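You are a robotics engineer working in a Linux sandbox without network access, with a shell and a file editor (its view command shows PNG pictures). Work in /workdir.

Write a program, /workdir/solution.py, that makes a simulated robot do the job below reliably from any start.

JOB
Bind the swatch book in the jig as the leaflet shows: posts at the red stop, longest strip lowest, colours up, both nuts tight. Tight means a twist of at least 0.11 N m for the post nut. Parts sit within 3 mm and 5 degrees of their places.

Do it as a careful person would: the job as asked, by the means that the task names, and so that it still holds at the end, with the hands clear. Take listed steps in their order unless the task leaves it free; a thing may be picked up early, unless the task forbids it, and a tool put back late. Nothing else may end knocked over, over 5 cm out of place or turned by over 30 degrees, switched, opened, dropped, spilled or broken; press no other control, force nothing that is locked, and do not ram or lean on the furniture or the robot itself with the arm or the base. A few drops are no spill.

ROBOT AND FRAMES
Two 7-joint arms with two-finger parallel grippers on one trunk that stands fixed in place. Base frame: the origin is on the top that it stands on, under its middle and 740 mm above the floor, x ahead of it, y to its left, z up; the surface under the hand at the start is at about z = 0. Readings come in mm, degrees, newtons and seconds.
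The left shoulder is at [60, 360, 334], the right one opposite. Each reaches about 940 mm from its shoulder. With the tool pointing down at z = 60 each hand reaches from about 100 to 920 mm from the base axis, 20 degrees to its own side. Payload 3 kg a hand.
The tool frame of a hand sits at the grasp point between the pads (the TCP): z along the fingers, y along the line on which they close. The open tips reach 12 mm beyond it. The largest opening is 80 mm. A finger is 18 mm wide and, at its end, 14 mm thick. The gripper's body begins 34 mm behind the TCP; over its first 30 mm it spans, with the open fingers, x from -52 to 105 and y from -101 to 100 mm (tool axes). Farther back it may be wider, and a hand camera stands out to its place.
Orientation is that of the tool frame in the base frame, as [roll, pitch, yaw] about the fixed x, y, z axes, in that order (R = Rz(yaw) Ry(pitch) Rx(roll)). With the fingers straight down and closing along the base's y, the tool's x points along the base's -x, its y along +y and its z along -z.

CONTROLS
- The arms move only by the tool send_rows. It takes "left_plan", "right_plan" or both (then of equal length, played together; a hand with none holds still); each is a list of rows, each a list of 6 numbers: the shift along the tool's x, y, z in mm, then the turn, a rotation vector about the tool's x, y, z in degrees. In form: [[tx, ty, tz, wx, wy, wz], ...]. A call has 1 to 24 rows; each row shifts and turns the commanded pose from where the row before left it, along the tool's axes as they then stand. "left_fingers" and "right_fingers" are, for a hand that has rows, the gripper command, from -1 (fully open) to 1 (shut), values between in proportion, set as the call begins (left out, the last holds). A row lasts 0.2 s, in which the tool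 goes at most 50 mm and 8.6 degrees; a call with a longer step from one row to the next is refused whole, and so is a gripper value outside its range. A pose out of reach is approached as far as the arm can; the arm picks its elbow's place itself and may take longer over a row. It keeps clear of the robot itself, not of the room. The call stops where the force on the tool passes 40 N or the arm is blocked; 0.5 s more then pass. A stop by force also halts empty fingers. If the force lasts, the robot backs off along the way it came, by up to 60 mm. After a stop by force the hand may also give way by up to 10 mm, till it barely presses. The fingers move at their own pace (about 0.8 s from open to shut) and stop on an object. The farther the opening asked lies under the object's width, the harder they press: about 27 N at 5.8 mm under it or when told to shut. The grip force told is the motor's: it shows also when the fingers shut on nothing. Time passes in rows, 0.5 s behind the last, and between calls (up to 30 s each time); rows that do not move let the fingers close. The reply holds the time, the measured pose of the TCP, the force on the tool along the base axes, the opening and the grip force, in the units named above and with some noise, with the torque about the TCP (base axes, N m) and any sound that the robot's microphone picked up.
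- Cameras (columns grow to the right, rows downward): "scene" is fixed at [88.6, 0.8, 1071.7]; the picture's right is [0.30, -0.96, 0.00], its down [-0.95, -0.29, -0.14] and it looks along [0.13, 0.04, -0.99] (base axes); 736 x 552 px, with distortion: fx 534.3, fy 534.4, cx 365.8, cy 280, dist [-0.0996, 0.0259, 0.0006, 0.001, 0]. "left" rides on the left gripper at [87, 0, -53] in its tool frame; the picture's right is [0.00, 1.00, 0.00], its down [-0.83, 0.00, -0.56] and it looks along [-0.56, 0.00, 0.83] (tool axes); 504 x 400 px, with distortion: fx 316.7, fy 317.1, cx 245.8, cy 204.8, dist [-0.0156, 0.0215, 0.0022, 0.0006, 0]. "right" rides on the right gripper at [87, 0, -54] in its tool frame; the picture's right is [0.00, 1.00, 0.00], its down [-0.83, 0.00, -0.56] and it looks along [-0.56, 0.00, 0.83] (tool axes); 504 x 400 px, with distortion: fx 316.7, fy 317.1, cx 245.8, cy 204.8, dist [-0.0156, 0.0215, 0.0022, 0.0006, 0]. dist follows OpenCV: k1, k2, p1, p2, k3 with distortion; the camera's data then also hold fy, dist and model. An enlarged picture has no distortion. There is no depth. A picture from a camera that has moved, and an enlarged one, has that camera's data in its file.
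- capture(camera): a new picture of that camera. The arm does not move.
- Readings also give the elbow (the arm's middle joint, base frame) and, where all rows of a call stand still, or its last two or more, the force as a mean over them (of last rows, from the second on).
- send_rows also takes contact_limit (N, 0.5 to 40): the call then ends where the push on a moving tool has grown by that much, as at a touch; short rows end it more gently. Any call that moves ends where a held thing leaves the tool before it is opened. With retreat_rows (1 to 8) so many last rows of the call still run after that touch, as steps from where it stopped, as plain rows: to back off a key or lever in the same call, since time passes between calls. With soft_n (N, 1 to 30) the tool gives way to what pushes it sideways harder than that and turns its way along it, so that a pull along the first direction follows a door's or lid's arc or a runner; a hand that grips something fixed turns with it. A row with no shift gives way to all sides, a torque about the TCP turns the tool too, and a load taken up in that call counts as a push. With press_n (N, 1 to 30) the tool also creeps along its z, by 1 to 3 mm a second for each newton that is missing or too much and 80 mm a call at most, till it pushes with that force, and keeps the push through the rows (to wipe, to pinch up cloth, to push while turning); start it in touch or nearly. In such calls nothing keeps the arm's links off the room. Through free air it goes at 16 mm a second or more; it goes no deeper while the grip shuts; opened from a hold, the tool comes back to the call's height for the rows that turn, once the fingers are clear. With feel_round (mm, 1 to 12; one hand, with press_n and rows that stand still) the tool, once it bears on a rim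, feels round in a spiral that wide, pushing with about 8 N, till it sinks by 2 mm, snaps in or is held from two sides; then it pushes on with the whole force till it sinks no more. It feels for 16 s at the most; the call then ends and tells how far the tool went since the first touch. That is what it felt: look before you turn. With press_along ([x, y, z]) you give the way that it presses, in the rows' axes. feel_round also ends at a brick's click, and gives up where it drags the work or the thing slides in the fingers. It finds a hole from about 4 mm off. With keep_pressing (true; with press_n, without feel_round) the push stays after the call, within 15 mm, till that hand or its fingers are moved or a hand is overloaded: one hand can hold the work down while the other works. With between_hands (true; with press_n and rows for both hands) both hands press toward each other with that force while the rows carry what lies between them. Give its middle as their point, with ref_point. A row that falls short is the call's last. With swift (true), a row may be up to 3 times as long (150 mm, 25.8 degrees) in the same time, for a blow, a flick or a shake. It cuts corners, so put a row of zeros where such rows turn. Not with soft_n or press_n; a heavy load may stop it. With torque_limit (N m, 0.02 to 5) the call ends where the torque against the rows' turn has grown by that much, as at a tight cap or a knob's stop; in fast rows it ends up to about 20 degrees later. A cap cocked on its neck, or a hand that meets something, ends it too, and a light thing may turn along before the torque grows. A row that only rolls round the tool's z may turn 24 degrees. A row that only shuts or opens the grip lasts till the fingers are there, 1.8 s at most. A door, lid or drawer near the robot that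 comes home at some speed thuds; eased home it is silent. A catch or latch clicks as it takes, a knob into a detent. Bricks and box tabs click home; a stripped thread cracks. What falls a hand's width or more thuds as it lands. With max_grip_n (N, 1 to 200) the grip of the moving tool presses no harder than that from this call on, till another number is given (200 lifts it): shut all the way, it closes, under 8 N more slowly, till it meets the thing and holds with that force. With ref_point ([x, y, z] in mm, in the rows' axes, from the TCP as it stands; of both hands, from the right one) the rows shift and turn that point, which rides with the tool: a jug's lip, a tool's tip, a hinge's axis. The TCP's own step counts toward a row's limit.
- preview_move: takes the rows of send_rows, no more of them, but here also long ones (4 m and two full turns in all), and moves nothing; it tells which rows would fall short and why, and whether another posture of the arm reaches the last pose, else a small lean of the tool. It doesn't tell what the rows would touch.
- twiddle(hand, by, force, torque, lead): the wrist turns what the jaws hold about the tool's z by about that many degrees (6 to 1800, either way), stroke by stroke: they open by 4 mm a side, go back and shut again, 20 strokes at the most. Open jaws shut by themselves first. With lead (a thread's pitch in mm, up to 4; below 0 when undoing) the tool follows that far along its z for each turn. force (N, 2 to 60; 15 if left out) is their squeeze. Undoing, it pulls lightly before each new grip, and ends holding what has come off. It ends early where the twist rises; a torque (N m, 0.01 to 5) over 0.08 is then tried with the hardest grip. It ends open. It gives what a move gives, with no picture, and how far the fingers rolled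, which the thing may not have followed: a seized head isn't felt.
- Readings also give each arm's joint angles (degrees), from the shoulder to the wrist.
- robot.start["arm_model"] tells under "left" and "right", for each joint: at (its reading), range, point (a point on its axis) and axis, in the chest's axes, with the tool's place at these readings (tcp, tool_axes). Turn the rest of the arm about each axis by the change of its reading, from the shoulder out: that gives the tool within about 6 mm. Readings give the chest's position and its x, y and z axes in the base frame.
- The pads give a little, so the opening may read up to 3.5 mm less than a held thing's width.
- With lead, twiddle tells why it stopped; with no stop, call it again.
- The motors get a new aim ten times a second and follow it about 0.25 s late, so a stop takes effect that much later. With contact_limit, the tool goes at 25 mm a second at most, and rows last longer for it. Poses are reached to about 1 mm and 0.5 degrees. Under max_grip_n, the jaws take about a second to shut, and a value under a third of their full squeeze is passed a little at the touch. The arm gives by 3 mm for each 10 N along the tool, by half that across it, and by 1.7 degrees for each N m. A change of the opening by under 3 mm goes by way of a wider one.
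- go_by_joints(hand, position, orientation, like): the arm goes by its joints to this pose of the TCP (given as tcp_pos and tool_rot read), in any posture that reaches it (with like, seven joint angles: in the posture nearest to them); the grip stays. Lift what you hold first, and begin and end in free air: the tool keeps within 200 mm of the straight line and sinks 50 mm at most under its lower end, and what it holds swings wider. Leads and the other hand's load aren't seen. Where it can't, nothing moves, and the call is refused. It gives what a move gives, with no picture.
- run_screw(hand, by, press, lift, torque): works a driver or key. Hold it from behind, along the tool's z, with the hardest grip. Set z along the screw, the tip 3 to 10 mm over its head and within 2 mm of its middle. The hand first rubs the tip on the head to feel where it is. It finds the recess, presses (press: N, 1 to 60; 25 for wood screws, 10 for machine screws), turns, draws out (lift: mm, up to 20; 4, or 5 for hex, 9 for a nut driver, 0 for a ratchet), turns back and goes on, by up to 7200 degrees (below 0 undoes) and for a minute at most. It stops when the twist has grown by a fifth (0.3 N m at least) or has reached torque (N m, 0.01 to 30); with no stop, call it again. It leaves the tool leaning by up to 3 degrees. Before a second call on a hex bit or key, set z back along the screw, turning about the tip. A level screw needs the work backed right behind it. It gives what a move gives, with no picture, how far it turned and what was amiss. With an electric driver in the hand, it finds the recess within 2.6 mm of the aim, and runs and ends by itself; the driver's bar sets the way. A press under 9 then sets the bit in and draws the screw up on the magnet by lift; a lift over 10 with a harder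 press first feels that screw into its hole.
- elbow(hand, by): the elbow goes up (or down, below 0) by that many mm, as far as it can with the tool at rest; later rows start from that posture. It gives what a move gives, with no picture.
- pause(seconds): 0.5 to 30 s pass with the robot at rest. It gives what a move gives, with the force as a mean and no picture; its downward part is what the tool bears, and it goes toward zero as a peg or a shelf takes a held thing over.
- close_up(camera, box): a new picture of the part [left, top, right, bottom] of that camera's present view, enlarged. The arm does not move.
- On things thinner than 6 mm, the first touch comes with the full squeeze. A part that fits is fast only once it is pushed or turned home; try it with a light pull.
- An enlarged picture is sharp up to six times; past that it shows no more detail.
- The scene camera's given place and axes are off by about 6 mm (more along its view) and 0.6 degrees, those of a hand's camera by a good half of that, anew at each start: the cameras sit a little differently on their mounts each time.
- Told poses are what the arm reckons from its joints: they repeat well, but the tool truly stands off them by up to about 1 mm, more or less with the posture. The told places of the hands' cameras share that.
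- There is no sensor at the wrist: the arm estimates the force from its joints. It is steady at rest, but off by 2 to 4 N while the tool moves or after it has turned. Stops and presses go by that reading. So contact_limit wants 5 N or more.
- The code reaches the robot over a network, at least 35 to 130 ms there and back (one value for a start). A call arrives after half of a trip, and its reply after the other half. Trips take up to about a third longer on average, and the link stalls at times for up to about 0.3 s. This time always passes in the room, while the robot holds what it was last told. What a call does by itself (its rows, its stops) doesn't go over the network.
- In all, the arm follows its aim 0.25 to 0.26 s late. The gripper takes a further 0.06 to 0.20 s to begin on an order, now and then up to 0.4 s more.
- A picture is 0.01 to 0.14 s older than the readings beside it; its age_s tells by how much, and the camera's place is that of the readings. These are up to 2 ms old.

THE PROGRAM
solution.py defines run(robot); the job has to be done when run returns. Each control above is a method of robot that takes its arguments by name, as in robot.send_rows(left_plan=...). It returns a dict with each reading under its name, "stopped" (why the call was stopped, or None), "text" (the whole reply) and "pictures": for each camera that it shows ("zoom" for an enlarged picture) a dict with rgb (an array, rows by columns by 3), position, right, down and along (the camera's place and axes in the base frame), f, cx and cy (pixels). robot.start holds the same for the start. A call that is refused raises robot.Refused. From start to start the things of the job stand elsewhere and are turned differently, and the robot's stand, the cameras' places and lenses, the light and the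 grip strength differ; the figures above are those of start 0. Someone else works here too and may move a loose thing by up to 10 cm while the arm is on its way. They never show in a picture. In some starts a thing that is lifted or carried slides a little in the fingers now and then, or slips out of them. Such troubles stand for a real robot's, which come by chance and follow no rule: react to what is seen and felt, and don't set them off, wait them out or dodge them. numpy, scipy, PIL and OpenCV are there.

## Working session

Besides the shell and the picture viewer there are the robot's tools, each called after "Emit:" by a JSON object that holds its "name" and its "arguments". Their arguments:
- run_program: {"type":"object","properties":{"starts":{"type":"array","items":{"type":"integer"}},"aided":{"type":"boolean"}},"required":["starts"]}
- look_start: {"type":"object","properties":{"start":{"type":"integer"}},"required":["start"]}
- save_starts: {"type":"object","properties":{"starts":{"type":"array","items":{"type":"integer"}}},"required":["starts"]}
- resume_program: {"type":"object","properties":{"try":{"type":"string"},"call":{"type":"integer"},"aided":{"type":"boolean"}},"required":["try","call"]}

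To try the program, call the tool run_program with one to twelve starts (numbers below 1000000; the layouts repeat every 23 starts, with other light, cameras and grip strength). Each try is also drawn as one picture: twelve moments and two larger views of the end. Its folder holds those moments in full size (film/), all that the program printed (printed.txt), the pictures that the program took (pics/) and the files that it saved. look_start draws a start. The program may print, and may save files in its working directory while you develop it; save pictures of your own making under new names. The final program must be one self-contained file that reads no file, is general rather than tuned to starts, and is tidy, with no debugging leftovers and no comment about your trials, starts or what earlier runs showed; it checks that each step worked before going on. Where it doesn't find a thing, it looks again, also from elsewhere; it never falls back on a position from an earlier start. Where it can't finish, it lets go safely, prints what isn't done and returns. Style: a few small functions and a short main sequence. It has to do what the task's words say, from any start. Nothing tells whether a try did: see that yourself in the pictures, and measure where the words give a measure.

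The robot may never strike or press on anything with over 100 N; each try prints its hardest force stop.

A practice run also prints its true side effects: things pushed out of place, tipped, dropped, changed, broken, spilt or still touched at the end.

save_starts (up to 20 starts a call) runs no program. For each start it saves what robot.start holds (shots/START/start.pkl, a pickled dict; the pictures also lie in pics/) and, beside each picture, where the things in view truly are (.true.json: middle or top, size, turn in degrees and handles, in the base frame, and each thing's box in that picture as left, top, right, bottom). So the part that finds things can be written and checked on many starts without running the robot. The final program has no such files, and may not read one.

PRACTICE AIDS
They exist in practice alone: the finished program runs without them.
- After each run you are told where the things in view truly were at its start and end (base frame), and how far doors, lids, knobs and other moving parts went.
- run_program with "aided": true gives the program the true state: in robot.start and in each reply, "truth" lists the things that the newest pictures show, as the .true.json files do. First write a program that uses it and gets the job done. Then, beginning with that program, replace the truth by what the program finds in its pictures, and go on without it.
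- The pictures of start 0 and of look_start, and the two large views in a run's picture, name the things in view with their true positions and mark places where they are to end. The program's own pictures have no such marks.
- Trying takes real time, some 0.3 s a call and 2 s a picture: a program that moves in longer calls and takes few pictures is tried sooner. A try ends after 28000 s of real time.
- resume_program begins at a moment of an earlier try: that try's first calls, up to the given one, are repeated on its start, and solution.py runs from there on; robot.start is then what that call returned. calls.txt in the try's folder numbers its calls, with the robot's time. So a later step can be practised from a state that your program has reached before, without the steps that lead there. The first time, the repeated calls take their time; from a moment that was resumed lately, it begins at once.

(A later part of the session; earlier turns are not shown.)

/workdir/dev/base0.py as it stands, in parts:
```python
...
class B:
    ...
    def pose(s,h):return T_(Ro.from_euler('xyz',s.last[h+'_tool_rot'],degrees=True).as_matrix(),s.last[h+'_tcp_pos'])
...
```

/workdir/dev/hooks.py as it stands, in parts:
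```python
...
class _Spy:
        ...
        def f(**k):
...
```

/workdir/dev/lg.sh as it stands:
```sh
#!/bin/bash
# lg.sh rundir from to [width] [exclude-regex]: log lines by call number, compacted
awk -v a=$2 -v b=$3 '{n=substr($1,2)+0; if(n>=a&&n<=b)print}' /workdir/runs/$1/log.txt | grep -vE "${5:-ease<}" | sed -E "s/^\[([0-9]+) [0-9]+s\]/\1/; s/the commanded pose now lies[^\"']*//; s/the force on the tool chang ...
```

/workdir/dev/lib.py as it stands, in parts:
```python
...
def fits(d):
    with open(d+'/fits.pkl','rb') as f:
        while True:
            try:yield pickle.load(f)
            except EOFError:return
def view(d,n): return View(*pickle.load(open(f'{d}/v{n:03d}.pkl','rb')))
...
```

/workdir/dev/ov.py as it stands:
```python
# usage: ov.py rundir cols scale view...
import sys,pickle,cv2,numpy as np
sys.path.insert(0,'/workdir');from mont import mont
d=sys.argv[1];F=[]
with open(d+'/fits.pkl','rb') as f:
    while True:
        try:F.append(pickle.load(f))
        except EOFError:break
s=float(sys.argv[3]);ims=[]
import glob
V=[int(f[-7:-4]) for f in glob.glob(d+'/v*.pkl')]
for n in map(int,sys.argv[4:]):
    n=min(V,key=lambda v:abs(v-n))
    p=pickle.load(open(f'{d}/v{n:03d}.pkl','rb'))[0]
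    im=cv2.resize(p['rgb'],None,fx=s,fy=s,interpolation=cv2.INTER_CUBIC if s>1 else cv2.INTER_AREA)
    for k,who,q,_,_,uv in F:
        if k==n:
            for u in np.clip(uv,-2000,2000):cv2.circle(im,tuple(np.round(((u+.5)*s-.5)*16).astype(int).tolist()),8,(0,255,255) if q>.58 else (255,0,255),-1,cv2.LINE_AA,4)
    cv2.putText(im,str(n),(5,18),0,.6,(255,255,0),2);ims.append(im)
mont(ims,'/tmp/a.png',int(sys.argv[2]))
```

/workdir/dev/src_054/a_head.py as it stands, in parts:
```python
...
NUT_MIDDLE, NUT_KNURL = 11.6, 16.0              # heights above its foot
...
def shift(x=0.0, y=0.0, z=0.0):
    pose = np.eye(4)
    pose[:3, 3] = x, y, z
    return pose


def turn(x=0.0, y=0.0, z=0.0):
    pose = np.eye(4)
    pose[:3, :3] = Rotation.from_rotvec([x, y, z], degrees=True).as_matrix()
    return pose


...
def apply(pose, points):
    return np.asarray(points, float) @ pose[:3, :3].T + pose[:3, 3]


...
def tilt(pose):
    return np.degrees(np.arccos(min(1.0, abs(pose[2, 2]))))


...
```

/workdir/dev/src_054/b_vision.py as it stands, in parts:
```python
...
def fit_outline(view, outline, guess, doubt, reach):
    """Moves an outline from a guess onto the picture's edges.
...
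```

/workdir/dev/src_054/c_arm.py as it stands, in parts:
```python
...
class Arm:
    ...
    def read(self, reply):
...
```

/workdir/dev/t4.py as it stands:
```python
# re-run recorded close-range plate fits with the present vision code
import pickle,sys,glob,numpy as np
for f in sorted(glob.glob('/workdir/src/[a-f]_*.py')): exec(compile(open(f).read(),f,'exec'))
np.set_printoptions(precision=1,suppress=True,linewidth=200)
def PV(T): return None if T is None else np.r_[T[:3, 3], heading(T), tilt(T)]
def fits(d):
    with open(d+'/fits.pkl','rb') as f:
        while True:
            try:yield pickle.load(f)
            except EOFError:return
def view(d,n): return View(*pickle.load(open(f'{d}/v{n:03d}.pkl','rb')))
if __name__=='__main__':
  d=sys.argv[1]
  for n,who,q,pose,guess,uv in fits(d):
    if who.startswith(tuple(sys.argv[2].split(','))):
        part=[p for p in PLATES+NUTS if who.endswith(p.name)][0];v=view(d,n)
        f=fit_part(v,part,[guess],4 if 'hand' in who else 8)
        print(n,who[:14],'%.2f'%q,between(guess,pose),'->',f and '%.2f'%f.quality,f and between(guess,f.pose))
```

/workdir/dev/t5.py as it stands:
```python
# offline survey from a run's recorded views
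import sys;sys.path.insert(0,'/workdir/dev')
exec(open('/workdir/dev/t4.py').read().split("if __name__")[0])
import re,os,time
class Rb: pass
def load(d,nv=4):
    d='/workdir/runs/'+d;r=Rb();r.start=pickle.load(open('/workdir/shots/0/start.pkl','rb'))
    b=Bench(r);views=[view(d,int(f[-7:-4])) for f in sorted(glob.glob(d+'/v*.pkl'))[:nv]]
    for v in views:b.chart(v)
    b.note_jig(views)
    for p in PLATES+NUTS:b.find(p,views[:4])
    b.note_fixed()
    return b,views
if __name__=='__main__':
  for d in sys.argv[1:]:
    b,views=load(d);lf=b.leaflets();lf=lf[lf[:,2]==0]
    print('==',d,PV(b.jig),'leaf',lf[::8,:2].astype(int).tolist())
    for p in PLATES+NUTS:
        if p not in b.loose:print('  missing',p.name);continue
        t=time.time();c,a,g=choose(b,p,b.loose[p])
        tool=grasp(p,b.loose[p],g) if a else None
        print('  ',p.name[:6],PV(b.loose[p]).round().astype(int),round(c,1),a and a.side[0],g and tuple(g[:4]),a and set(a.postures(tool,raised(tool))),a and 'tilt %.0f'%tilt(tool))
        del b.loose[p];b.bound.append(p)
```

```bash
cd /workdir; dev/lg.sh 054_start101 1196 1217 250 "zzzz"; python dev/ov.py runs/054_start67 4 0.8 355 374 394 417 437 439 453 455
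```

```text
1196 ease<screw_on l [221.3 369.5 69.1] [179.7 -0.3 30.2] w 23.0 q [36 5 -54 169 -150 -8 -17] [] 
1197 screw_on<deliver l [220.9 369.3 66.8] [179.8 -0.3 30.2] w 23.0 q [33 5 -52 170 -147 -8 -21] {cl5.5} [ "stopped in row 5 (left hand): LIMIT; "] STOP
1198 FIT fit_part view 1198 [221.37 369.42 53.48 -0.2 0.17] q 0.82 moved [0.03 0.03 0.02 -0.01 0. -0. ]
1199 screw_on<deliver l [220.9 369.1 67.3] [-179.7 -0.3 30.2] w 23.0 q [38 6 -55 169 -150 -8 -16] [ "stopped in row 1 (left hand): the arm was blocked (arm near the robot's body); the commanded pose is now the measured one"] STOP
1200 ease<screw_on l [219.1 371.4 68.4] [179.8 -0.5 30.7] w 23.0 q [37 5 -56 170 -151 -8 -17] [] 
1201 ease<screw_on l [218.9 371.3 68.3] [179.8 -0.6 30.2] w 23.0 q [37 5 -55 170 -151 -8 -17] [] 
1202 ease<screw_on l [219.0 372.4 68.7] [-179.9 -0.3 30.5] w 23.0 q [38 5 -56 169 -151 -8 -16] [] 
1203 ease<screw_on l [219.0 372.3 68.5] [-180.0 -0.4 30.5] w 23.0 q [38 5 -56 170 -151 -8 -16] [] 
1204 screw_on<deliver l [219.7 371.2 66.7] [-180.0 -0.4 30.6] w 23.0 q [34 5 -53 170 -148 -8 -20] {cl5.5} [ "stopped in row 6 (left hand): LIMIT; "] STOP
1205 FIT fit_part view 1205 [220.16 371.34 53.38 0.2 0.08] q 0.82 moved [-0.01 -0.04 -0.01 -0.01 0. -0. ]
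1206 screw_on<deliver l [219.5 371.1 69.0] [-180.0 -0.4 30.5] w 23.0 q [39 5 -57 170 -151 -8 -16] [ "stopped in row 1 (left hand): the arm was blocked (arm near the robot's body); the commanded pose is now the measured one"] STOP
1206 >> screw_on left-1 second nut -> False
1206 >> free_spot left-1 second nut -> [300. 460. 0. -0. 0.]
1207 glide<travel l [301.0 460.4 49.4] [179.9 -0.2 30.1] w 22.7 q [2 19 -36 154 -133 -15 -49] [ 'stopped in row 9 (left hand): the force on the tool passed its limit at 48 N (the readings are from after the stop); the commanded pose is now the measur
1208 glide<travel l [300.0 459.0 50.1] [-179.7 0.3 30.6] w 22.7 q [5 20 -39 154 -133 -16 -48] [ 'stopped in row 7 (left hand): the force on the tool passed its limit at 40 N (the readings are from after the stop); the commanded pose is now the measur
1209 unload<set_down l [300.3 458.9 49.7] [-179.7 0.3 30.6] w 22.7 q [4 20 -39 154 -133 -16 -48] {cl8} [ "stopped in row 2 (left hand): LIMIT; "] STOP
1210 fingers<let_go l [300.2 459.2 50.5] [-179.9 0.2 30.6] w 45.6 q [4 19 -39 154 -133 -16 -48] [] 
1211 lift<let_go l [299.2 458.7 88.1] [-179.7 0.2 30.6] w 45.9 q [23 16 -55 152 -145 -22 -33] [] 
1211 >> set_down left-1 second nut -> None
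1212 lift<deliver l [299.8 458.4 90.1] [-179.4 0.4 30.5] w 79.9 q [25 16 -56 152 -146 -23 -32] [] 
1213 FIT fit_part view 1213 [291.45 509.22 11.55 -124.24 89.99] q 0.53 moved [3.95 9.22 11.55 93.63 49.53 -93.64]
1213 FIT fit_part view 1213 [288.85 421.59 11.53 119.08 90. ] q 0.57 moved [3.85 -10.91 11.53 -90.09 52.98 90.09]
1213 FIT fit_part view 1213 [263.13 486.99 11.37 66.76 90. ] q 0.53 moved [-1.87 -8.01 11.37 -51.88 78.74 51.88]
1213 FIT fit_part view 1213 [244.43 405.86 11.47 30.18 90. ] q 0.58 moved [-10.57 -4.14 11.47 -23.66 87.72 23.66]
1213 FIT fit_part view 1213 [312.39 365.63 11.56 88.02 90. ] q 0.57 moved [-2.61 -11.87 11.56 -67.82 70.21 67.82]
1213 FIT fit_part view 1213 [270.52 500.02 32. -0. 179.99] q 0.52 moved [-1.98 2.52 23. -0. -179.99 -0.02]
1213 FIT fit_part view 1213 [251.35 411.48 20.53 28.31 90. ] q 0.58 moved [-11.15 -6.02 11.53 -22.2 88. 22.2 ]
1213 FIT fit_part view 1213 [282.89 436.76 42.67 22.26 90. ] q 0.62 moved [-9.61 -3.24 11.67 -17.46 88.76 17.46]
1213 FIT fit_part view 1213 [290.89 442.23 54.92 26.15 90. ] q 0.55 moved [-11.61 -7.77 11.92 -20.5 88.29 20.51]
1214 glide<change_posture l [219.9 552.7 125.7] [179.8 0.2 128.7] w 79.9 q [28 23 -92 157 -133 -33 23] [] 
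1215 swing<change_posture l [326.8 629.0 98.5] [165.2 -5.3 129.5] w 79.9 q [-12 7 -45 161 -65 -4 -42] [] 
1216 swing<change_posture l [285.9 629.0 135.0] [-179.8 -0.1 126.9] w 79.9 q [-50 -9 0 165 0 24 -103] [] 
1217 glide<travel l [239.5 671.8 299.6] [-179.9 0.3 -120.0] w 79.9 q [-73 -32 12 155 8 57 -6] [] 
1217 cpu 190.027996158
```

View /tmp/a.png

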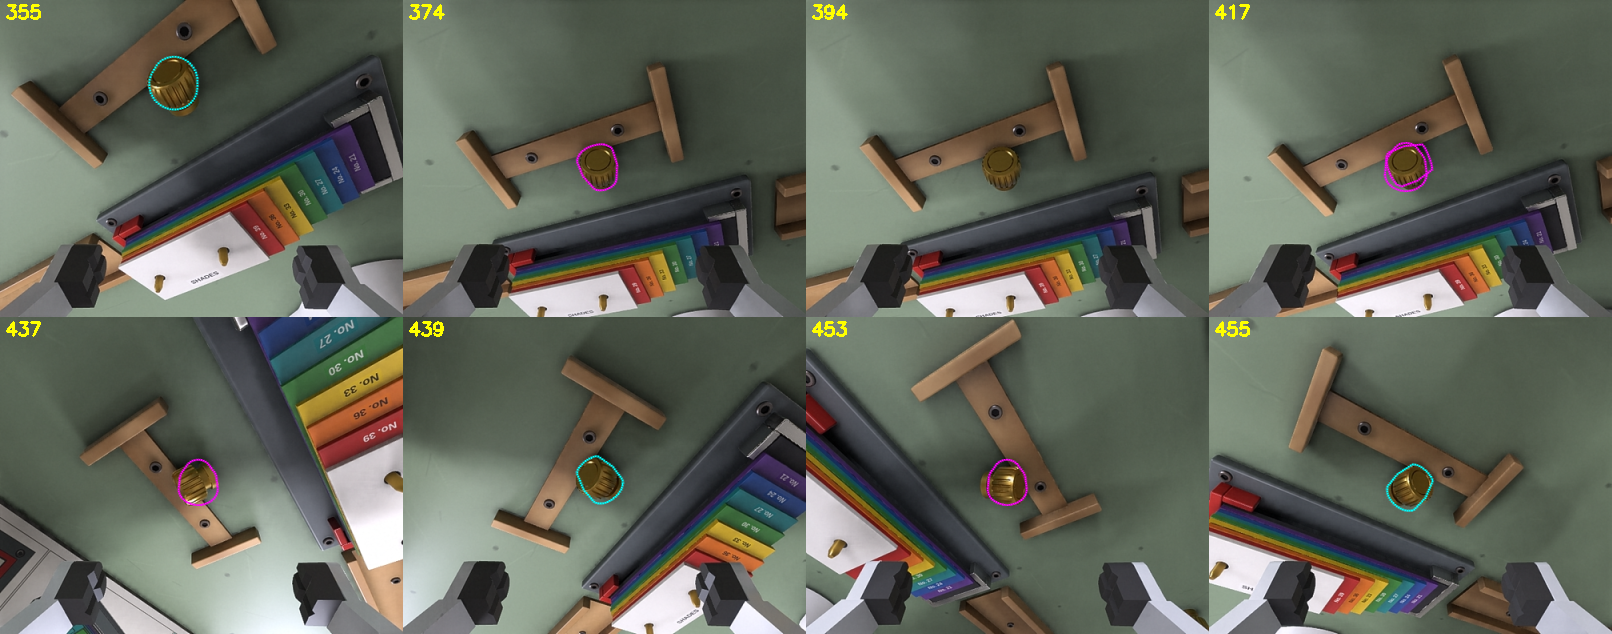

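```bash
cd /workdir; cat > /tmp/n1.py <<'E'
exec(open('/workdir/dev/t5.py').read().split("if __name__=='__main__':\n  for")[0])
def la(pose,pitches):
    middle = shift(*apply(pose, (0, 0, NUT_MIDDLE)))
    ways = [(0, 0), (0, 180)] + list(product(range(0, 360, 30), pitches))
    return [middle @ turn(z=yaw) @ turn(y=pitch) @ shift(z=-NUT_MIDDLE) for yaw, pitch in ways]
def fn(view, guess, reach, td):
    doubt = (reach, reach, 1, 0.3, 0.3, 0.1) if tilt(guess) < 45 else (1, reach, reach, 12, td, 0.1)
    return fit_outline(view, nut_outline, guess, doubt, min(reach, 5))
def ax(p):
    z=p[:3,2];return '%s head %4.0f tilt %3.0f'%(apply(p,(0,0,NUT_MIDDLE)).round(1),np.degrees(np.arctan2(z[1],z[0])),np.degrees(np.arccos(np.clip(z[2],-1,1))))
for n in (355,374,394,417,437,439,453,455):
    v=view('/workdir/runs/054_start67',n)
    g=shift(362,388,0)
    for name,pit,td in (('old',(90,),.3),('55/90',(55,90),.3),('55/90 f',(55,90),6),('75f',(75,),15)):
        fs=sorted((fn(v,x,8,td) for x in la(g,pit)),key=lambda f:-(f.support+0.09*(f.pose[2,2]>0.9)))
        print(n,'%-8s'%name,' | '.join('%.2f %s'%(f.quality,ax(f.pose)) for f in fs[:3]))
E
python /tmp/n1.py
```

```text
355 old      0.60 [364.7 386.5  11.3] head  -21 tilt   0 | 0.60 [362.6 388.8  11.8] head   55 tilt 180 | 0.50 [363.5 388.9  11.7] head   31 tilt  90
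355 55/90    0.60 [364.7 386.5  11.3] head  -21 tilt   0 | 0.60 [361.  388.2  11.2] head  -11 tilt  56 | 0.60 [362.6 388.8  11.8] head   55 tilt 180
355 55/90 f  0.60 [364.7 386.5  11.3] head  -21 tilt   0 | 0.63 [361.3 388.1  12.9] head   -7 tilt  85 | 0.62 [361.  388.2  11.2] head  -11 tilt  56
355 75f      0.87 [361.4 388.1  13.7] head  -15 tilt  65 | 0.85 [361.4 388.1  13.5] head  -14 tilt  66 | 0.60 [364.7 386.5  11.3] head  -21 tilt   0
374 old      0.50 [363.8 386.9  11.5] head -113 tilt   0 | 0.55 [362.1 388.5  11.3] head   -3 tilt  90 | 0.47 [362.3 388.7  11.7] head   23 tilt 180
374 55/90    0.60 [362.4 388.9  11.8] head  -21 tilt  55 | 0.60 [361.6 387.9  11.1] head   -7 tilt  55 | 0.50 [363.8 386.9  11.5] head -113 tilt   0
374 55/90 f  0.67 [362.8 388.8  12.1] head  -22 tilt  54 | 0.60 [360.9 388.   10.5] head   -7 tilt  56 | 0.50 [363.8 386.9  11.5] head -113 tilt   0
374 75f      0.72 [361.4 388.5  12.4] head  -14 tilt  70 | 0.70 [361.7 388.4  12.4] head  -14 tilt  71 | 0.50 [363.8 386.9  11.5] head -113 tilt   0
394 old      0.43 [363.7 387.5  11.5] head   40 tilt   0 | 0.52 [361.9 388.4  11.3] head   -4 tilt  90 | 0.50 [361.4 388.3  11.7] head   76 tilt  90
394 55/90    0.78 [361.7 389.   11. ] head  -20 tilt  55 | 0.65 [361.5 387.9  10.9] head   -8 tilt  55 | 0.55 [362.3 391.    9.6] head  -48 tilt  56
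394 55/90 f  0.77 [361.7 388.9  11. ] head  -20 tilt  55 | 0.68 [361.4 387.9  10.6] head   -7 tilt  56 | 0.58 [361.6 388.5  10.8] head   -3 tilt  93
394 75f      0.75 [361.7 388.3  12.7] head  -14 tilt  70 | 0.68 [361.7 388.3  12.6] head  -13 tilt  70 | 0.43 [363.7 387.5  11.5] head   40 tilt   0
417 old      0.50 [362.3 388.8  11.4] head   -3 tilt  90 | 0.38 [364.1 388.4  11.7] head   85 tilt   0 | 0.45 [361.3 389.5  11.6] head  -24 tilt  90
417 55/90    0.68 [361.5 389.3  11.1] head  -21 tilt  55 | 0.63 [361.3 388.7  11.1] head  -13 tilt  56 | 0.50 [362.3 388.8  11.4] head   -3 tilt  90
417 55/90 f  0.68 [361.9 389.2  11.6] head  -21 tilt  54 | 0.62 [361.2 388.6  10.9] head  -12 tilt  56 | 0.53 [362.2 388.9  11.2] head   -3 tilt  91
417 75f      0.83 [361.7 388.6  12.9] head  -15 tilt  68 | 0.83 [361.4 388.8  12.3] head  -13 tilt  70 | 0.53 [361.8 389.5   8.9] head -159 tilt  88
437 old      0.50 [359.9 386.7  11.4] head -177 tilt   0 | 0.52 [360.2 389.2  11.6] head  -87 tilt  90 | 0.52 [363.3 387.9  11.2] head -122 tilt  90
437 55/90    0.50 [359.9 386.7  11.4] head -177 tilt   0 | 0.55 [360.3 389.4  10.5] head  -88 tilt  55 | 0.53 [362.4 387.9  12.1] head -121 tilt  55
437 55/90 f  0.72 [362.9 389.9   9.1] head  -19 tilt  65 | 0.60 [361.5 389.1  10.6] head  173 tilt  95 | 0.50 [359.9 386.7  11.4] head -177 tilt   0
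437 75f      0.75 [361.6 388.   12.9] head  -17 tilt  68 | 0.63 [361.6 389.5   9.6] head   -7 tilt  84 | 0.50 [359.9 386.7  11.4] head -177 tilt   0
439 old      0.62 [362.7 388.4  11.7] head  153 tilt  90 | 0.57 [361.8 388.7  11.7] head   -7 tilt  90 | 0.52 [363.5 391.6  11.6] head  -94 tilt  90
439 55/90    0.80 [361.4 389.2  11.2] head  -27 tilt  55 | 0.62 [361.4 388.7  11.2] head  -13 tilt  56 | 0.62 [362.7 388.4  11.7] head  153 tilt  90
439 55/90 f  0.80 [361.8 388.5  12.3] head  -30 tilt  52 | 0.70 [361.1 388.9  10.8] head  -12 tilt  58 | 0.68 [362.2 388.2  13. ] head   -7 tilt  84
439 75f      0.82 [361.6 388.3  12.4] head  -12 tilt  71 | 0.82 [361.7 387.8  13.5] head  -17 tilt  66 | 0.65 [362.8 388.4  12.3] head -125 tilt  70
453 old      0.55 [365.4 390.1  11.6] head  123 tilt   0 | 0.58 [361.5 383.8  11.8] head   58 tilt  90 | 0.57 [365.5 390.   11.6] head -120 tilt  90
453 55/90    0.75 [361.1 388.2  11.1] head   -9 tilt  57 | 0.65 [360.7 388.1  10.7] head   -6 tilt  55 | 0.55 [365.4 390.1  11.6] head  123 tilt   0
453 55/90 f  0.77 [360.9 388.   10.7] head  -10 tilt  58 | 0.65 [360.8 388.2  10.9] head   -6 tilt  55 | 0.55 [365.4 390.1  11.6] head  123 tilt   0
453 75f      0.85 [361.8 389.   13.3] head  -13 tilt  67 | 0.82 [361.8 388.9  13.2] head  -16 tilt  68 | 0.55 [365.4 390.1  11.6] head  123 tilt   0
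455 old      0.53 [361.  387.7  11.6] head  -16 tilt  90 | 0.53 [362.8 387.8  11.6] head  175 tilt  90 | 0.55 [361.8 387.9  11.9] head  -25 tilt  90
455 55/90    0.67 [361.5 387.8  11.5] head   -2 tilt  55 | 0.65 [361.5 386.6  11.1] head   18 tilt  56 | 0.58 [361.7 388.5  11.4] head  -19 tilt  56
455 55/90 f  0.78 [362.3 388.3  12.6] head   -0 tilt  52 | 0.67 [362.2 387.   12.1] head   17 tilt  53 | 0.63 [361.3 386.5  10.4] head   86 tilt  58
455 75f      0.85 [362.5 389.1  13.8] head  -12 tilt  66 | 0.83 [361.9 388.5  12.3] head  -17 tilt  71 | 0.57 [362.2 387.4  12. ] head   93 tilt  71
```

```bash
cd /workdir; cat > /tmp/n2.py <<'E'
exec(open('/tmp/n1.py').read().split("for n in (355")[0])
d=sys.argv[1]
seen=set()
for rec in fits('/workdir/runs/'+d) if False else fits(d) if False else []: pass
import re
L=open('/workdir/runs/%s/log.txt'%d).read().split('\n')
f=open('/workdir/runs/%s/fits.pkl'%d,'rb');recs=[]
while True:
    try:recs.append(pickle.load(f))
    except EOFError:break
c=0
for n,who,q,pose,guess,_ in recs:
    if who!='fit_part' or q<0.55: continue
    v=view('/workdir/runs/'+d,n)
    if v.camera[2,3]>200 or pose[2,3]>25 or n in seen: continue
    if tilt(pose)<45:
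        c+=1
        if c>8: continue
    seen.add(n)
    out=[]
    for name,pit,td in (('75f',(75,),15),('70/90f',(70,90),10)):
        f_=max((fn(v,x,8,td) for x in la(pose,pit)),key=lambda f:(f.support+0.09*(f.pose[2,2]>0.7)))
        out.append('%.2f %s'%(f_.quality,ax(f_.pose)))
    print(n,'%.2f'%q,ax(pose),'||',' | '.join(out),flush=True)
    if len(seen)>22:break
E
(timeout 200 python /tmp/n2.py 054_start45 > /tmp/o1 &  timeout 200 python /tmp/n2.py 054_start101 > /tmp/o2; wait); cat /tmp/o1; echo; cat /tmp/o2
```

```text
140 0.84 [441.4 307.3  11.5] head   63 tilt   0 || 0.84 [441.3 307.3  11.5] head   56 tilt   0 | 0.84 [441.3 307.3  11.5] head   56 tilt   0
165 0.79 [441.3 306.9  11.5] head  -80 tilt   0 || 0.79 [441.4 306.8  11.4] head  -87 tilt   0 | 0.79 [441.4 306.8  11.4] head  -87 tilt   0
357 0.82 [441.6 306.6  11.6] head   10 tilt   0 || 0.78 [441.5 306.6  11.7] head    1 tilt   0 | 0.78 [441.5 306.6  11.7] head    1 tilt   0
362 0.88 [441.2 306.9  11.7] head   24 tilt   0 || 0.90 [441.1 306.9  11.9] head   24 tilt   0 | 0.90 [441.1 306.9  11.9] head   24 tilt   0
364 0.87 [441.  306.9  11.9] head   48 tilt   0 || 0.85 [440.9 306.9  11.9] head   57 tilt   0 | 0.85 [440.9 306.9  11.9] head   57 tilt   0
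446 0.80 [406.9 170.   11.7] head -176 tilt   0 || 0.78 [407.  170.   11.7] head -172 tilt   0 | 0.78 [407.  170.   11.7] head -172 tilt   0
448 0.78 [407.3 169.9  11.7] head -103 tilt   0 || 0.78 [407.4 169.9  11.8] head -111 tilt   0 | 0.78 [407.4 169.9  11.8] head -111 tilt   0
464 0.78 [ 349.2 -100.9   11.7] head -179 tilt  90 || 0.64 [ 349.1 -103.    10.3] head  -26 tilt  83 | 0.78 [ 349.1 -101.    11.7] head -179 tilt  90
466 0.90 [329.1  59.7  11.8] head -176 tilt  90 || 0.73 [328.2  59.9  11.9] head -172 tilt  75 | 0.90 [329.   59.7  11.9] head -176 tilt  91
468 0.58 [330.7  59.9  11.5] head -177 tilt  90 || 0.72 [334.6  59.1   8.1] head   17 tilt  93 | 0.58 [332.1  61.1   8.7] head  -11 tilt 101
489 0.77 [255.5 -40.3  11.6] head  -41 tilt   0 || 0.77 [255.5 -40.3  11.6] head  -27 tilt   0 | 0.77 [255.5 -40.3  11.6] head  -27 tilt   0

71 0.88 [329.4 127.4  11.4] head   43 tilt   0 || 0.88 [329.7 127.7  11.2] head   43 tilt   0 | 0.88 [329.7 127.7  11.2] head   43 tilt   0
274 0.90 [328.4 128.3  11.4] head  110 tilt   0 || 0.90 [328.4 128.3  11.3] head  110 tilt   0 | 0.90 [328.4 128.3  11.3] head  110 tilt   0
476 0.95 [329.3 128.9  11.3] head  100 tilt   0 || 0.95 [329.5 128.8  11.2] head  101 tilt   0 | 0.95 [329.5 128.8  11.2] head  101 tilt   0
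510 0.82 [444.4 116.1  11.8] head   42 tilt   0 || 0.83 [444.3 116.1  11.9] head   35 tilt   0 | 0.83 [444.3 116.1  11.9] head   35 tilt   0
512 0.90 [443.9 116.4  11.9] head  -34 tilt   0 || 0.90 [443.9 116.4  11.9] head  -39 tilt   0 | 0.90 [443.9 116.4  11.9] head  -39 tilt   0
529 0.68 [288.6 236.6  11.3] head  -72 tilt   0 || 0.67 [288.6 236.7  11.1] head  -72 tilt   0 | 0.67 [288.6 236.7  11.1] head  -72 tilt   0
531 0.68 [289.1 236.5  11.5] head  174 tilt   0 || 0.67 [289.2 236.4  11.6] head  169 tilt   0 | 0.67 [289.2 236.4  11.6] head  169 tilt   0
533 0.73 [288.9 236.4  11.7] head -158 tilt   0 || 0.75 [289.  236.3  11.8] head -151 tilt   0 | 0.75 [289.  236.3  11.8] head -151 tilt   0
698 0.58 [299.1 395.2  11.6] head -172 tilt  90 || 0.60 [298.1 396.7   8.5] head -175 tilt  93 | 0.60 [299.  395.9  11.5] head -174 tilt  91
722 0.83 [299.  395.9  11.8] head -172 tilt  90 || 0.80 [298.3 396.1  10.5] head -170 tilt  85 | 0.82 [299.2 395.8  11.9] head -172 tilt  90
731 0.77 [297.1 373.8  11.8] head -174 tilt  90 || 0.63 [297.7 373.5  11.3] head -175 tilt  78 | 0.77 [296.8 373.6  12.5] head -174 tilt  87
733 0.83 [296.9 374.   12.2] head -174 tilt  90 || 0.80 [295.2 373.8  13.1] head -174 tilt  71 | 0.80 [296.3 374.   12.8] head -174 tilt  88
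816 0.73 [ 206.4 -112.1   11.7] head -170 tilt  90 || 0.65 [ 203.7 -115.9   13. ] head  119 tilt  66 | 0.80 [ 206.6 -112.    11.3] head -168 tilt  92
818 0.87 [ 206.3 -111.9   12. ] head -169 tilt  90 || 0.68 [ 204.5 -112.1   13. ] head -165 tilt  72 | 0.83 [ 206.1 -112.    12.1] head -169 tilt  90
820 0.77 [ 207.5 -111.9   11.8] head -170 tilt  90 || 0.68 [ 208.1 -112.2   10.5] head -172 tilt  79 | 0.75 [ 207.8 -111.8   11.7] head -170 tilt  91
843 0.75 [ 204.6 -112.6   11.8] head   28 tilt  90 || 0.68 [ 205.7 -112.5    9.9] head   29 tilt  86 | 0.75 [ 205.4 -112.2   12.5] head -170 tilt  87
849 0.78 [ 206.4 -112.1   11.6] head -168 tilt  90 || 0.82 [ 205.2 -112.7   10.4] head -169 tilt  84 | 0.85 [ 205.3 -112.7   10.3] head -171 tilt  78
855 0.87 [ 205.8 -111.8   11.8] head -168 tilt  90 || 0.72 [ 204.3 -112.    12.5] head -166 tilt  73 | 0.85 [ 205.8 -111.8   11.8] head -168 tilt  91
863 0.88 [ 205.9 -112.    11.9] head -169 tilt  90 || 0.77 [ 204.6 -112.2   12.4] head -167 tilt  73 | 0.85 [ 205.8 -112.    12. ] head -169 tilt  90
881 0.67 [ 206.5 -111.7   11.9] head -162 tilt  90 || 0.52 [ 204.6 -111.8   12.1] head   38 tilt   0 | 0.72 [ 207.  -111.6   11.1] head -162 tilt  94
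883 0.75 [ 206.7 -112.    12.1] head -168 tilt  90 || 0.72 [ 205.6 -112.1   12.6] head -165 tilt  72 | 0.77 [ 205.6 -112.4   12.6] head -167 tilt  70
896 0.90 [ 205.3 -111.8   12.2] head -168 tilt  90 || 0.72 [ 205.1 -112.    11.8] head -170 tilt  76 | 0.87 [ 205.3 -111.8   12.1] head -169 tilt  90
904 0.85 [ 205.2 -112.    12.2] head -168 tilt  90 || 0.77 [ 204.6 -112.1   12.1] head -168 tilt  76 | 0.83 [ 205.2 -112.    12.1] head -168 tilt  90
```

```bash
cd /workdir; dev/lg.sh 054_start101 733 912 200 | grep -vE "swing|lift<|FIT" | grep -E ">>|STOP|SHORT|tip_over|pick" | head -70
```

```text
738 pick<fetch l [292.3 373.6 17.9] [179.9 -0.2 -173.9] w 35.4 q [0 20 10 156 137 -5 -121] {cl8} [] 
739 fingers<pick l [292.1 373.6 17.8] [179.9 -0.2 -173.9] w 22.7 q [1 20 10 156 137 -5 -121] [] 
740 pick<fetch l [292.0 373.2 47.9] [179.9 -0.2 -173.9] w 22.7 q [-20 16 30 158 138 -12 -124] [] 
741 >> pick left1 second nut -> [-16.43 0.02 5.42 179.49 89.8 ]
741 >> tipping left1 second nut -> [380. 360. 39. -80. 110.]
750 tip_over<deliver l [380.0 360.2 39.2] [177.9 -70.1 101.6] w 22.4 q [-2 36 26 138 -62 87 0] {cl10} [] 
751 fingers<tip_over l [379.8 360.1 38.7] [178.4 -69.8 101.1] w 50.5 q [-2 36 26 139 -62 87 0] [] 
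752 tip_over<deliver l [381.7 359.7 109.1] [-179.5 -0.3 100.0] w 50.5 q [-9 -8 11 170 4 18 -82] [] 
752 >> tip_over left0 second nut -> None
754 >> choose second nut -> (9.8 left0 (11.7 270 0 -2 23.4 0))
756 >> choose second nut -> (9.7 left0 (11.7 270 0 -2 23.4 0))
757 pick<fetch l [381.4 358.4 42.0] [179.9 0.0 90.0] w 35.4 q [-7 11 3 167 -16 2 -78] [] 
763 pick<fetch l [381.4 358.1 13.8] [179.7 -0.3 90.1] w 35.4 q [1 18 -5 165 -17 -4 -77] {cl8} [] 
764 fingers<pick l [381.4 358.1 13.9] [179.7 -0.3 90.1] w 23.2 q [1 18 -5 165 -17 -4 -77] [] 
765 pick<fetch l [381.2 358.0 43.8] [179.7 -0.3 90.0] w 23.2 q [-5 10 2 168 -16 2 -78] [] 
766 >> pick left0 second nut -> [-0.23 0.16 13.59 -89.9 179.58]
773 >> look_at_book left-1 second nut -> None
789 >> choose second nut -> (17.0 left0 (11.7 30 0 -2 23.4 0))
793 >> choose second nut -> (62.1 left0 (11.7 330 0 -2 23.4 0))
800 >> choose second nut -> (61.7 left0 (11.7 330 0 -2 23.4 0))
801 pick<fetch l [274.4 -102.5 42.4] [180.0 0.1 150.1] w 35.4 q [68 26 -3 134 3 20 33] [] 
807 pick<fetch l [274.1 -102.4 15.2] [-180.0 0.1 150.0] w 35.4 q [69 30 -3 133 5 17 31] {cl8} [] 
808 fingers<pick l [274.1 -102.4 15.3] [180.0 0.1 150.5] w 22.7 q [69 30 -3 133 6 17 32] [] 
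809 pick<fetch l [273.7 -102.6 45.3] [180.0 0.1 150.5] w 22.7 q [70 26 -4 134 5 20 32] [] 
810 >> pick left0 second nut -> [0.46 0.17 -8.28 -29.5 0.11]
810 >> tipping left0 second nut -> [200. -100. 39. 6.92 110. ]
812 tip_over<deliver l [198.8 -99.7 38.7] [179.6 -70.2 -172.7] w 22.4 q [50 44 4 113 54 81 22] {cl10} [] 
813 fingers<tip_over l [198.7 -99.7 38.7] [179.6 -70.2 -172.7] w 49.4 q [50 44 4 113 54 81 22] [] 
814 tip_over<deliver l [200.7 -99.8 109.7] [179.9 0.1 -172.7] w 49.4 q [82 13 -8 141 4 26 78] [] 
814 >> tip_over left0 second nut -> None
816 >> choose second nut -> (72.5 left0 (11.7 180 -20 -5 23.4 0))
818 >> choose second nut -> (68.8 left0 (11.7 180 -20 -5 23.4 0))
819 pick<fetch l [187.2 -115.0 42.8] [179.7 20.1 -168.9] w 35.1 q [109 28 -29 136 -19 21 112] [] 
825 pick<fetch l [191.4 -114.6 32.5] [-179.7 20.2 -169.9] w 35.1 q [116 32 -35 137 -8 17 103] {cl8} [ "stopped in row 4 (left hand): LIMIT; "] STOP
826 pick<fetch l [186.8 -115.7 42.7] [179.8 19.7 -168.8] w 35.1 q [116 31 -35 137 -7 20 103] [] 
826 >> pick left0 second nut -> None
826 >> choose second nut -> (85.1 right0 (11.7 180 0 -5 23.4 12))
827 glide<travel l [194.4 -3.2 119.6] [179.6 17.2 -161.7] w 35.1 q [162 4 -89 156 -30 28 118] ['SHORT: row 7 (row 7: joint 1 7 at its end (1 is at the shoulder); short by 31.0 mm and 2.0 degrees)' ] 
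843 >> choose second nut -> (67.5 right1 (11.7 180 -20 -5 23.4 0))
849 >> choose second nut -> (78.4 right0 (11.7 180 -20 -5 23.4 0))
860 glide<change_posture r [284.3 -90.8 132.4] [-179.8 0.7 -143.5] w 79.9 q [24 16 31 133 164 -33 -149] ['SHORT: row 8 (row 8: joint 5 6 at its end (1 is at the shoulder); short by 4.0 mm and 1.0 degr
863 >> choose second nut -> (112.0 left0 (11.7 180 0 -5 23.4 12))
868 glide<travel r [381.3 -297.1 169.7] [179.8 12.1 164.4] w 79.9 q [7 0 12 144 165 -26 -132] ['SHORT: row 12 (row 12: joint 5 at its end (1 is at the shoulder); short by 23.0 mm and 1.0 degrees)' ] 
871 glide<travel r [381.3 -296.9 169.8] [179.8 12.1 164.4] w 79.9 q [7 0 12 144 165 -26 -132] ['SHORT: row 3 (row 3: joint 5 at its end (1 is at the shoulder); short by 35.0 mm and 4.0 degrees)' ] 
874 glide<travel r [380.8 -297.8 169.9] [179.8 12.1 164.4] w 79.9 q [7 0 12 145 165 -26 -132] ['SHORT: row 3 (row 3: joint 5 at its end (1 is at the shoulder); short by 34.0 mm and 4.0 degrees)' ] 
881 >> choose second nut -> (109.7 left0 (11.7 180 0 -5 23.4 12))
882 pick<fetch l [202.1 -112.6 45.7] [-179.8 -0.4 -162.6] w 35.4 q [40 28 29 136 -34 23 115] [] 
888 pick<fetch l [202.4 -113.2 30.3] [-179.8 0.2 -168.0] w 35.6 q [52 28 18 135 -26 19 105] {cl8} [ "stopped in row 6 (left hand): LIMIT; "] STOP
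889 pick<fetch l [202.2 -112.8 45.2] [179.8 -0.2 -162.5] w 35.4 q [51 26 19 136 -23 21 107] [] 
889 >> pick left0 second nut -> None
889 >> choose second nut -> (145.3 right0 (11.7 180 -20 -5 23.4 0))
896 >> choose second nut -> (144.2 right0 (11.7 180 -20 -5 23.4 0))
901 glide<change_posture r [283.4 -91.1 132.1] [179.9 0.9 -143.6] w 79.9 q [23 16 32 134 163 -32 -148] ['SHORT: row 8 (row 8: joint 5 6 at its end (1 is at the shoulder); short by 3.0 mm and 1.0 degre
904 >> choose second nut -> (142.8 right0 (11.7 180 -20 -5 23.4 0))
909 glide<change_posture r [284.6 -91.4 132.6] [179.8 0.6 -143.4] w 79.9 q [22 17 33 134 164 -33 -149] ['SHORT: row 8 (row 8: joint 5 6 at its end (1 is at the shoulder); short by 3.0 mm and 1.0 degre
```

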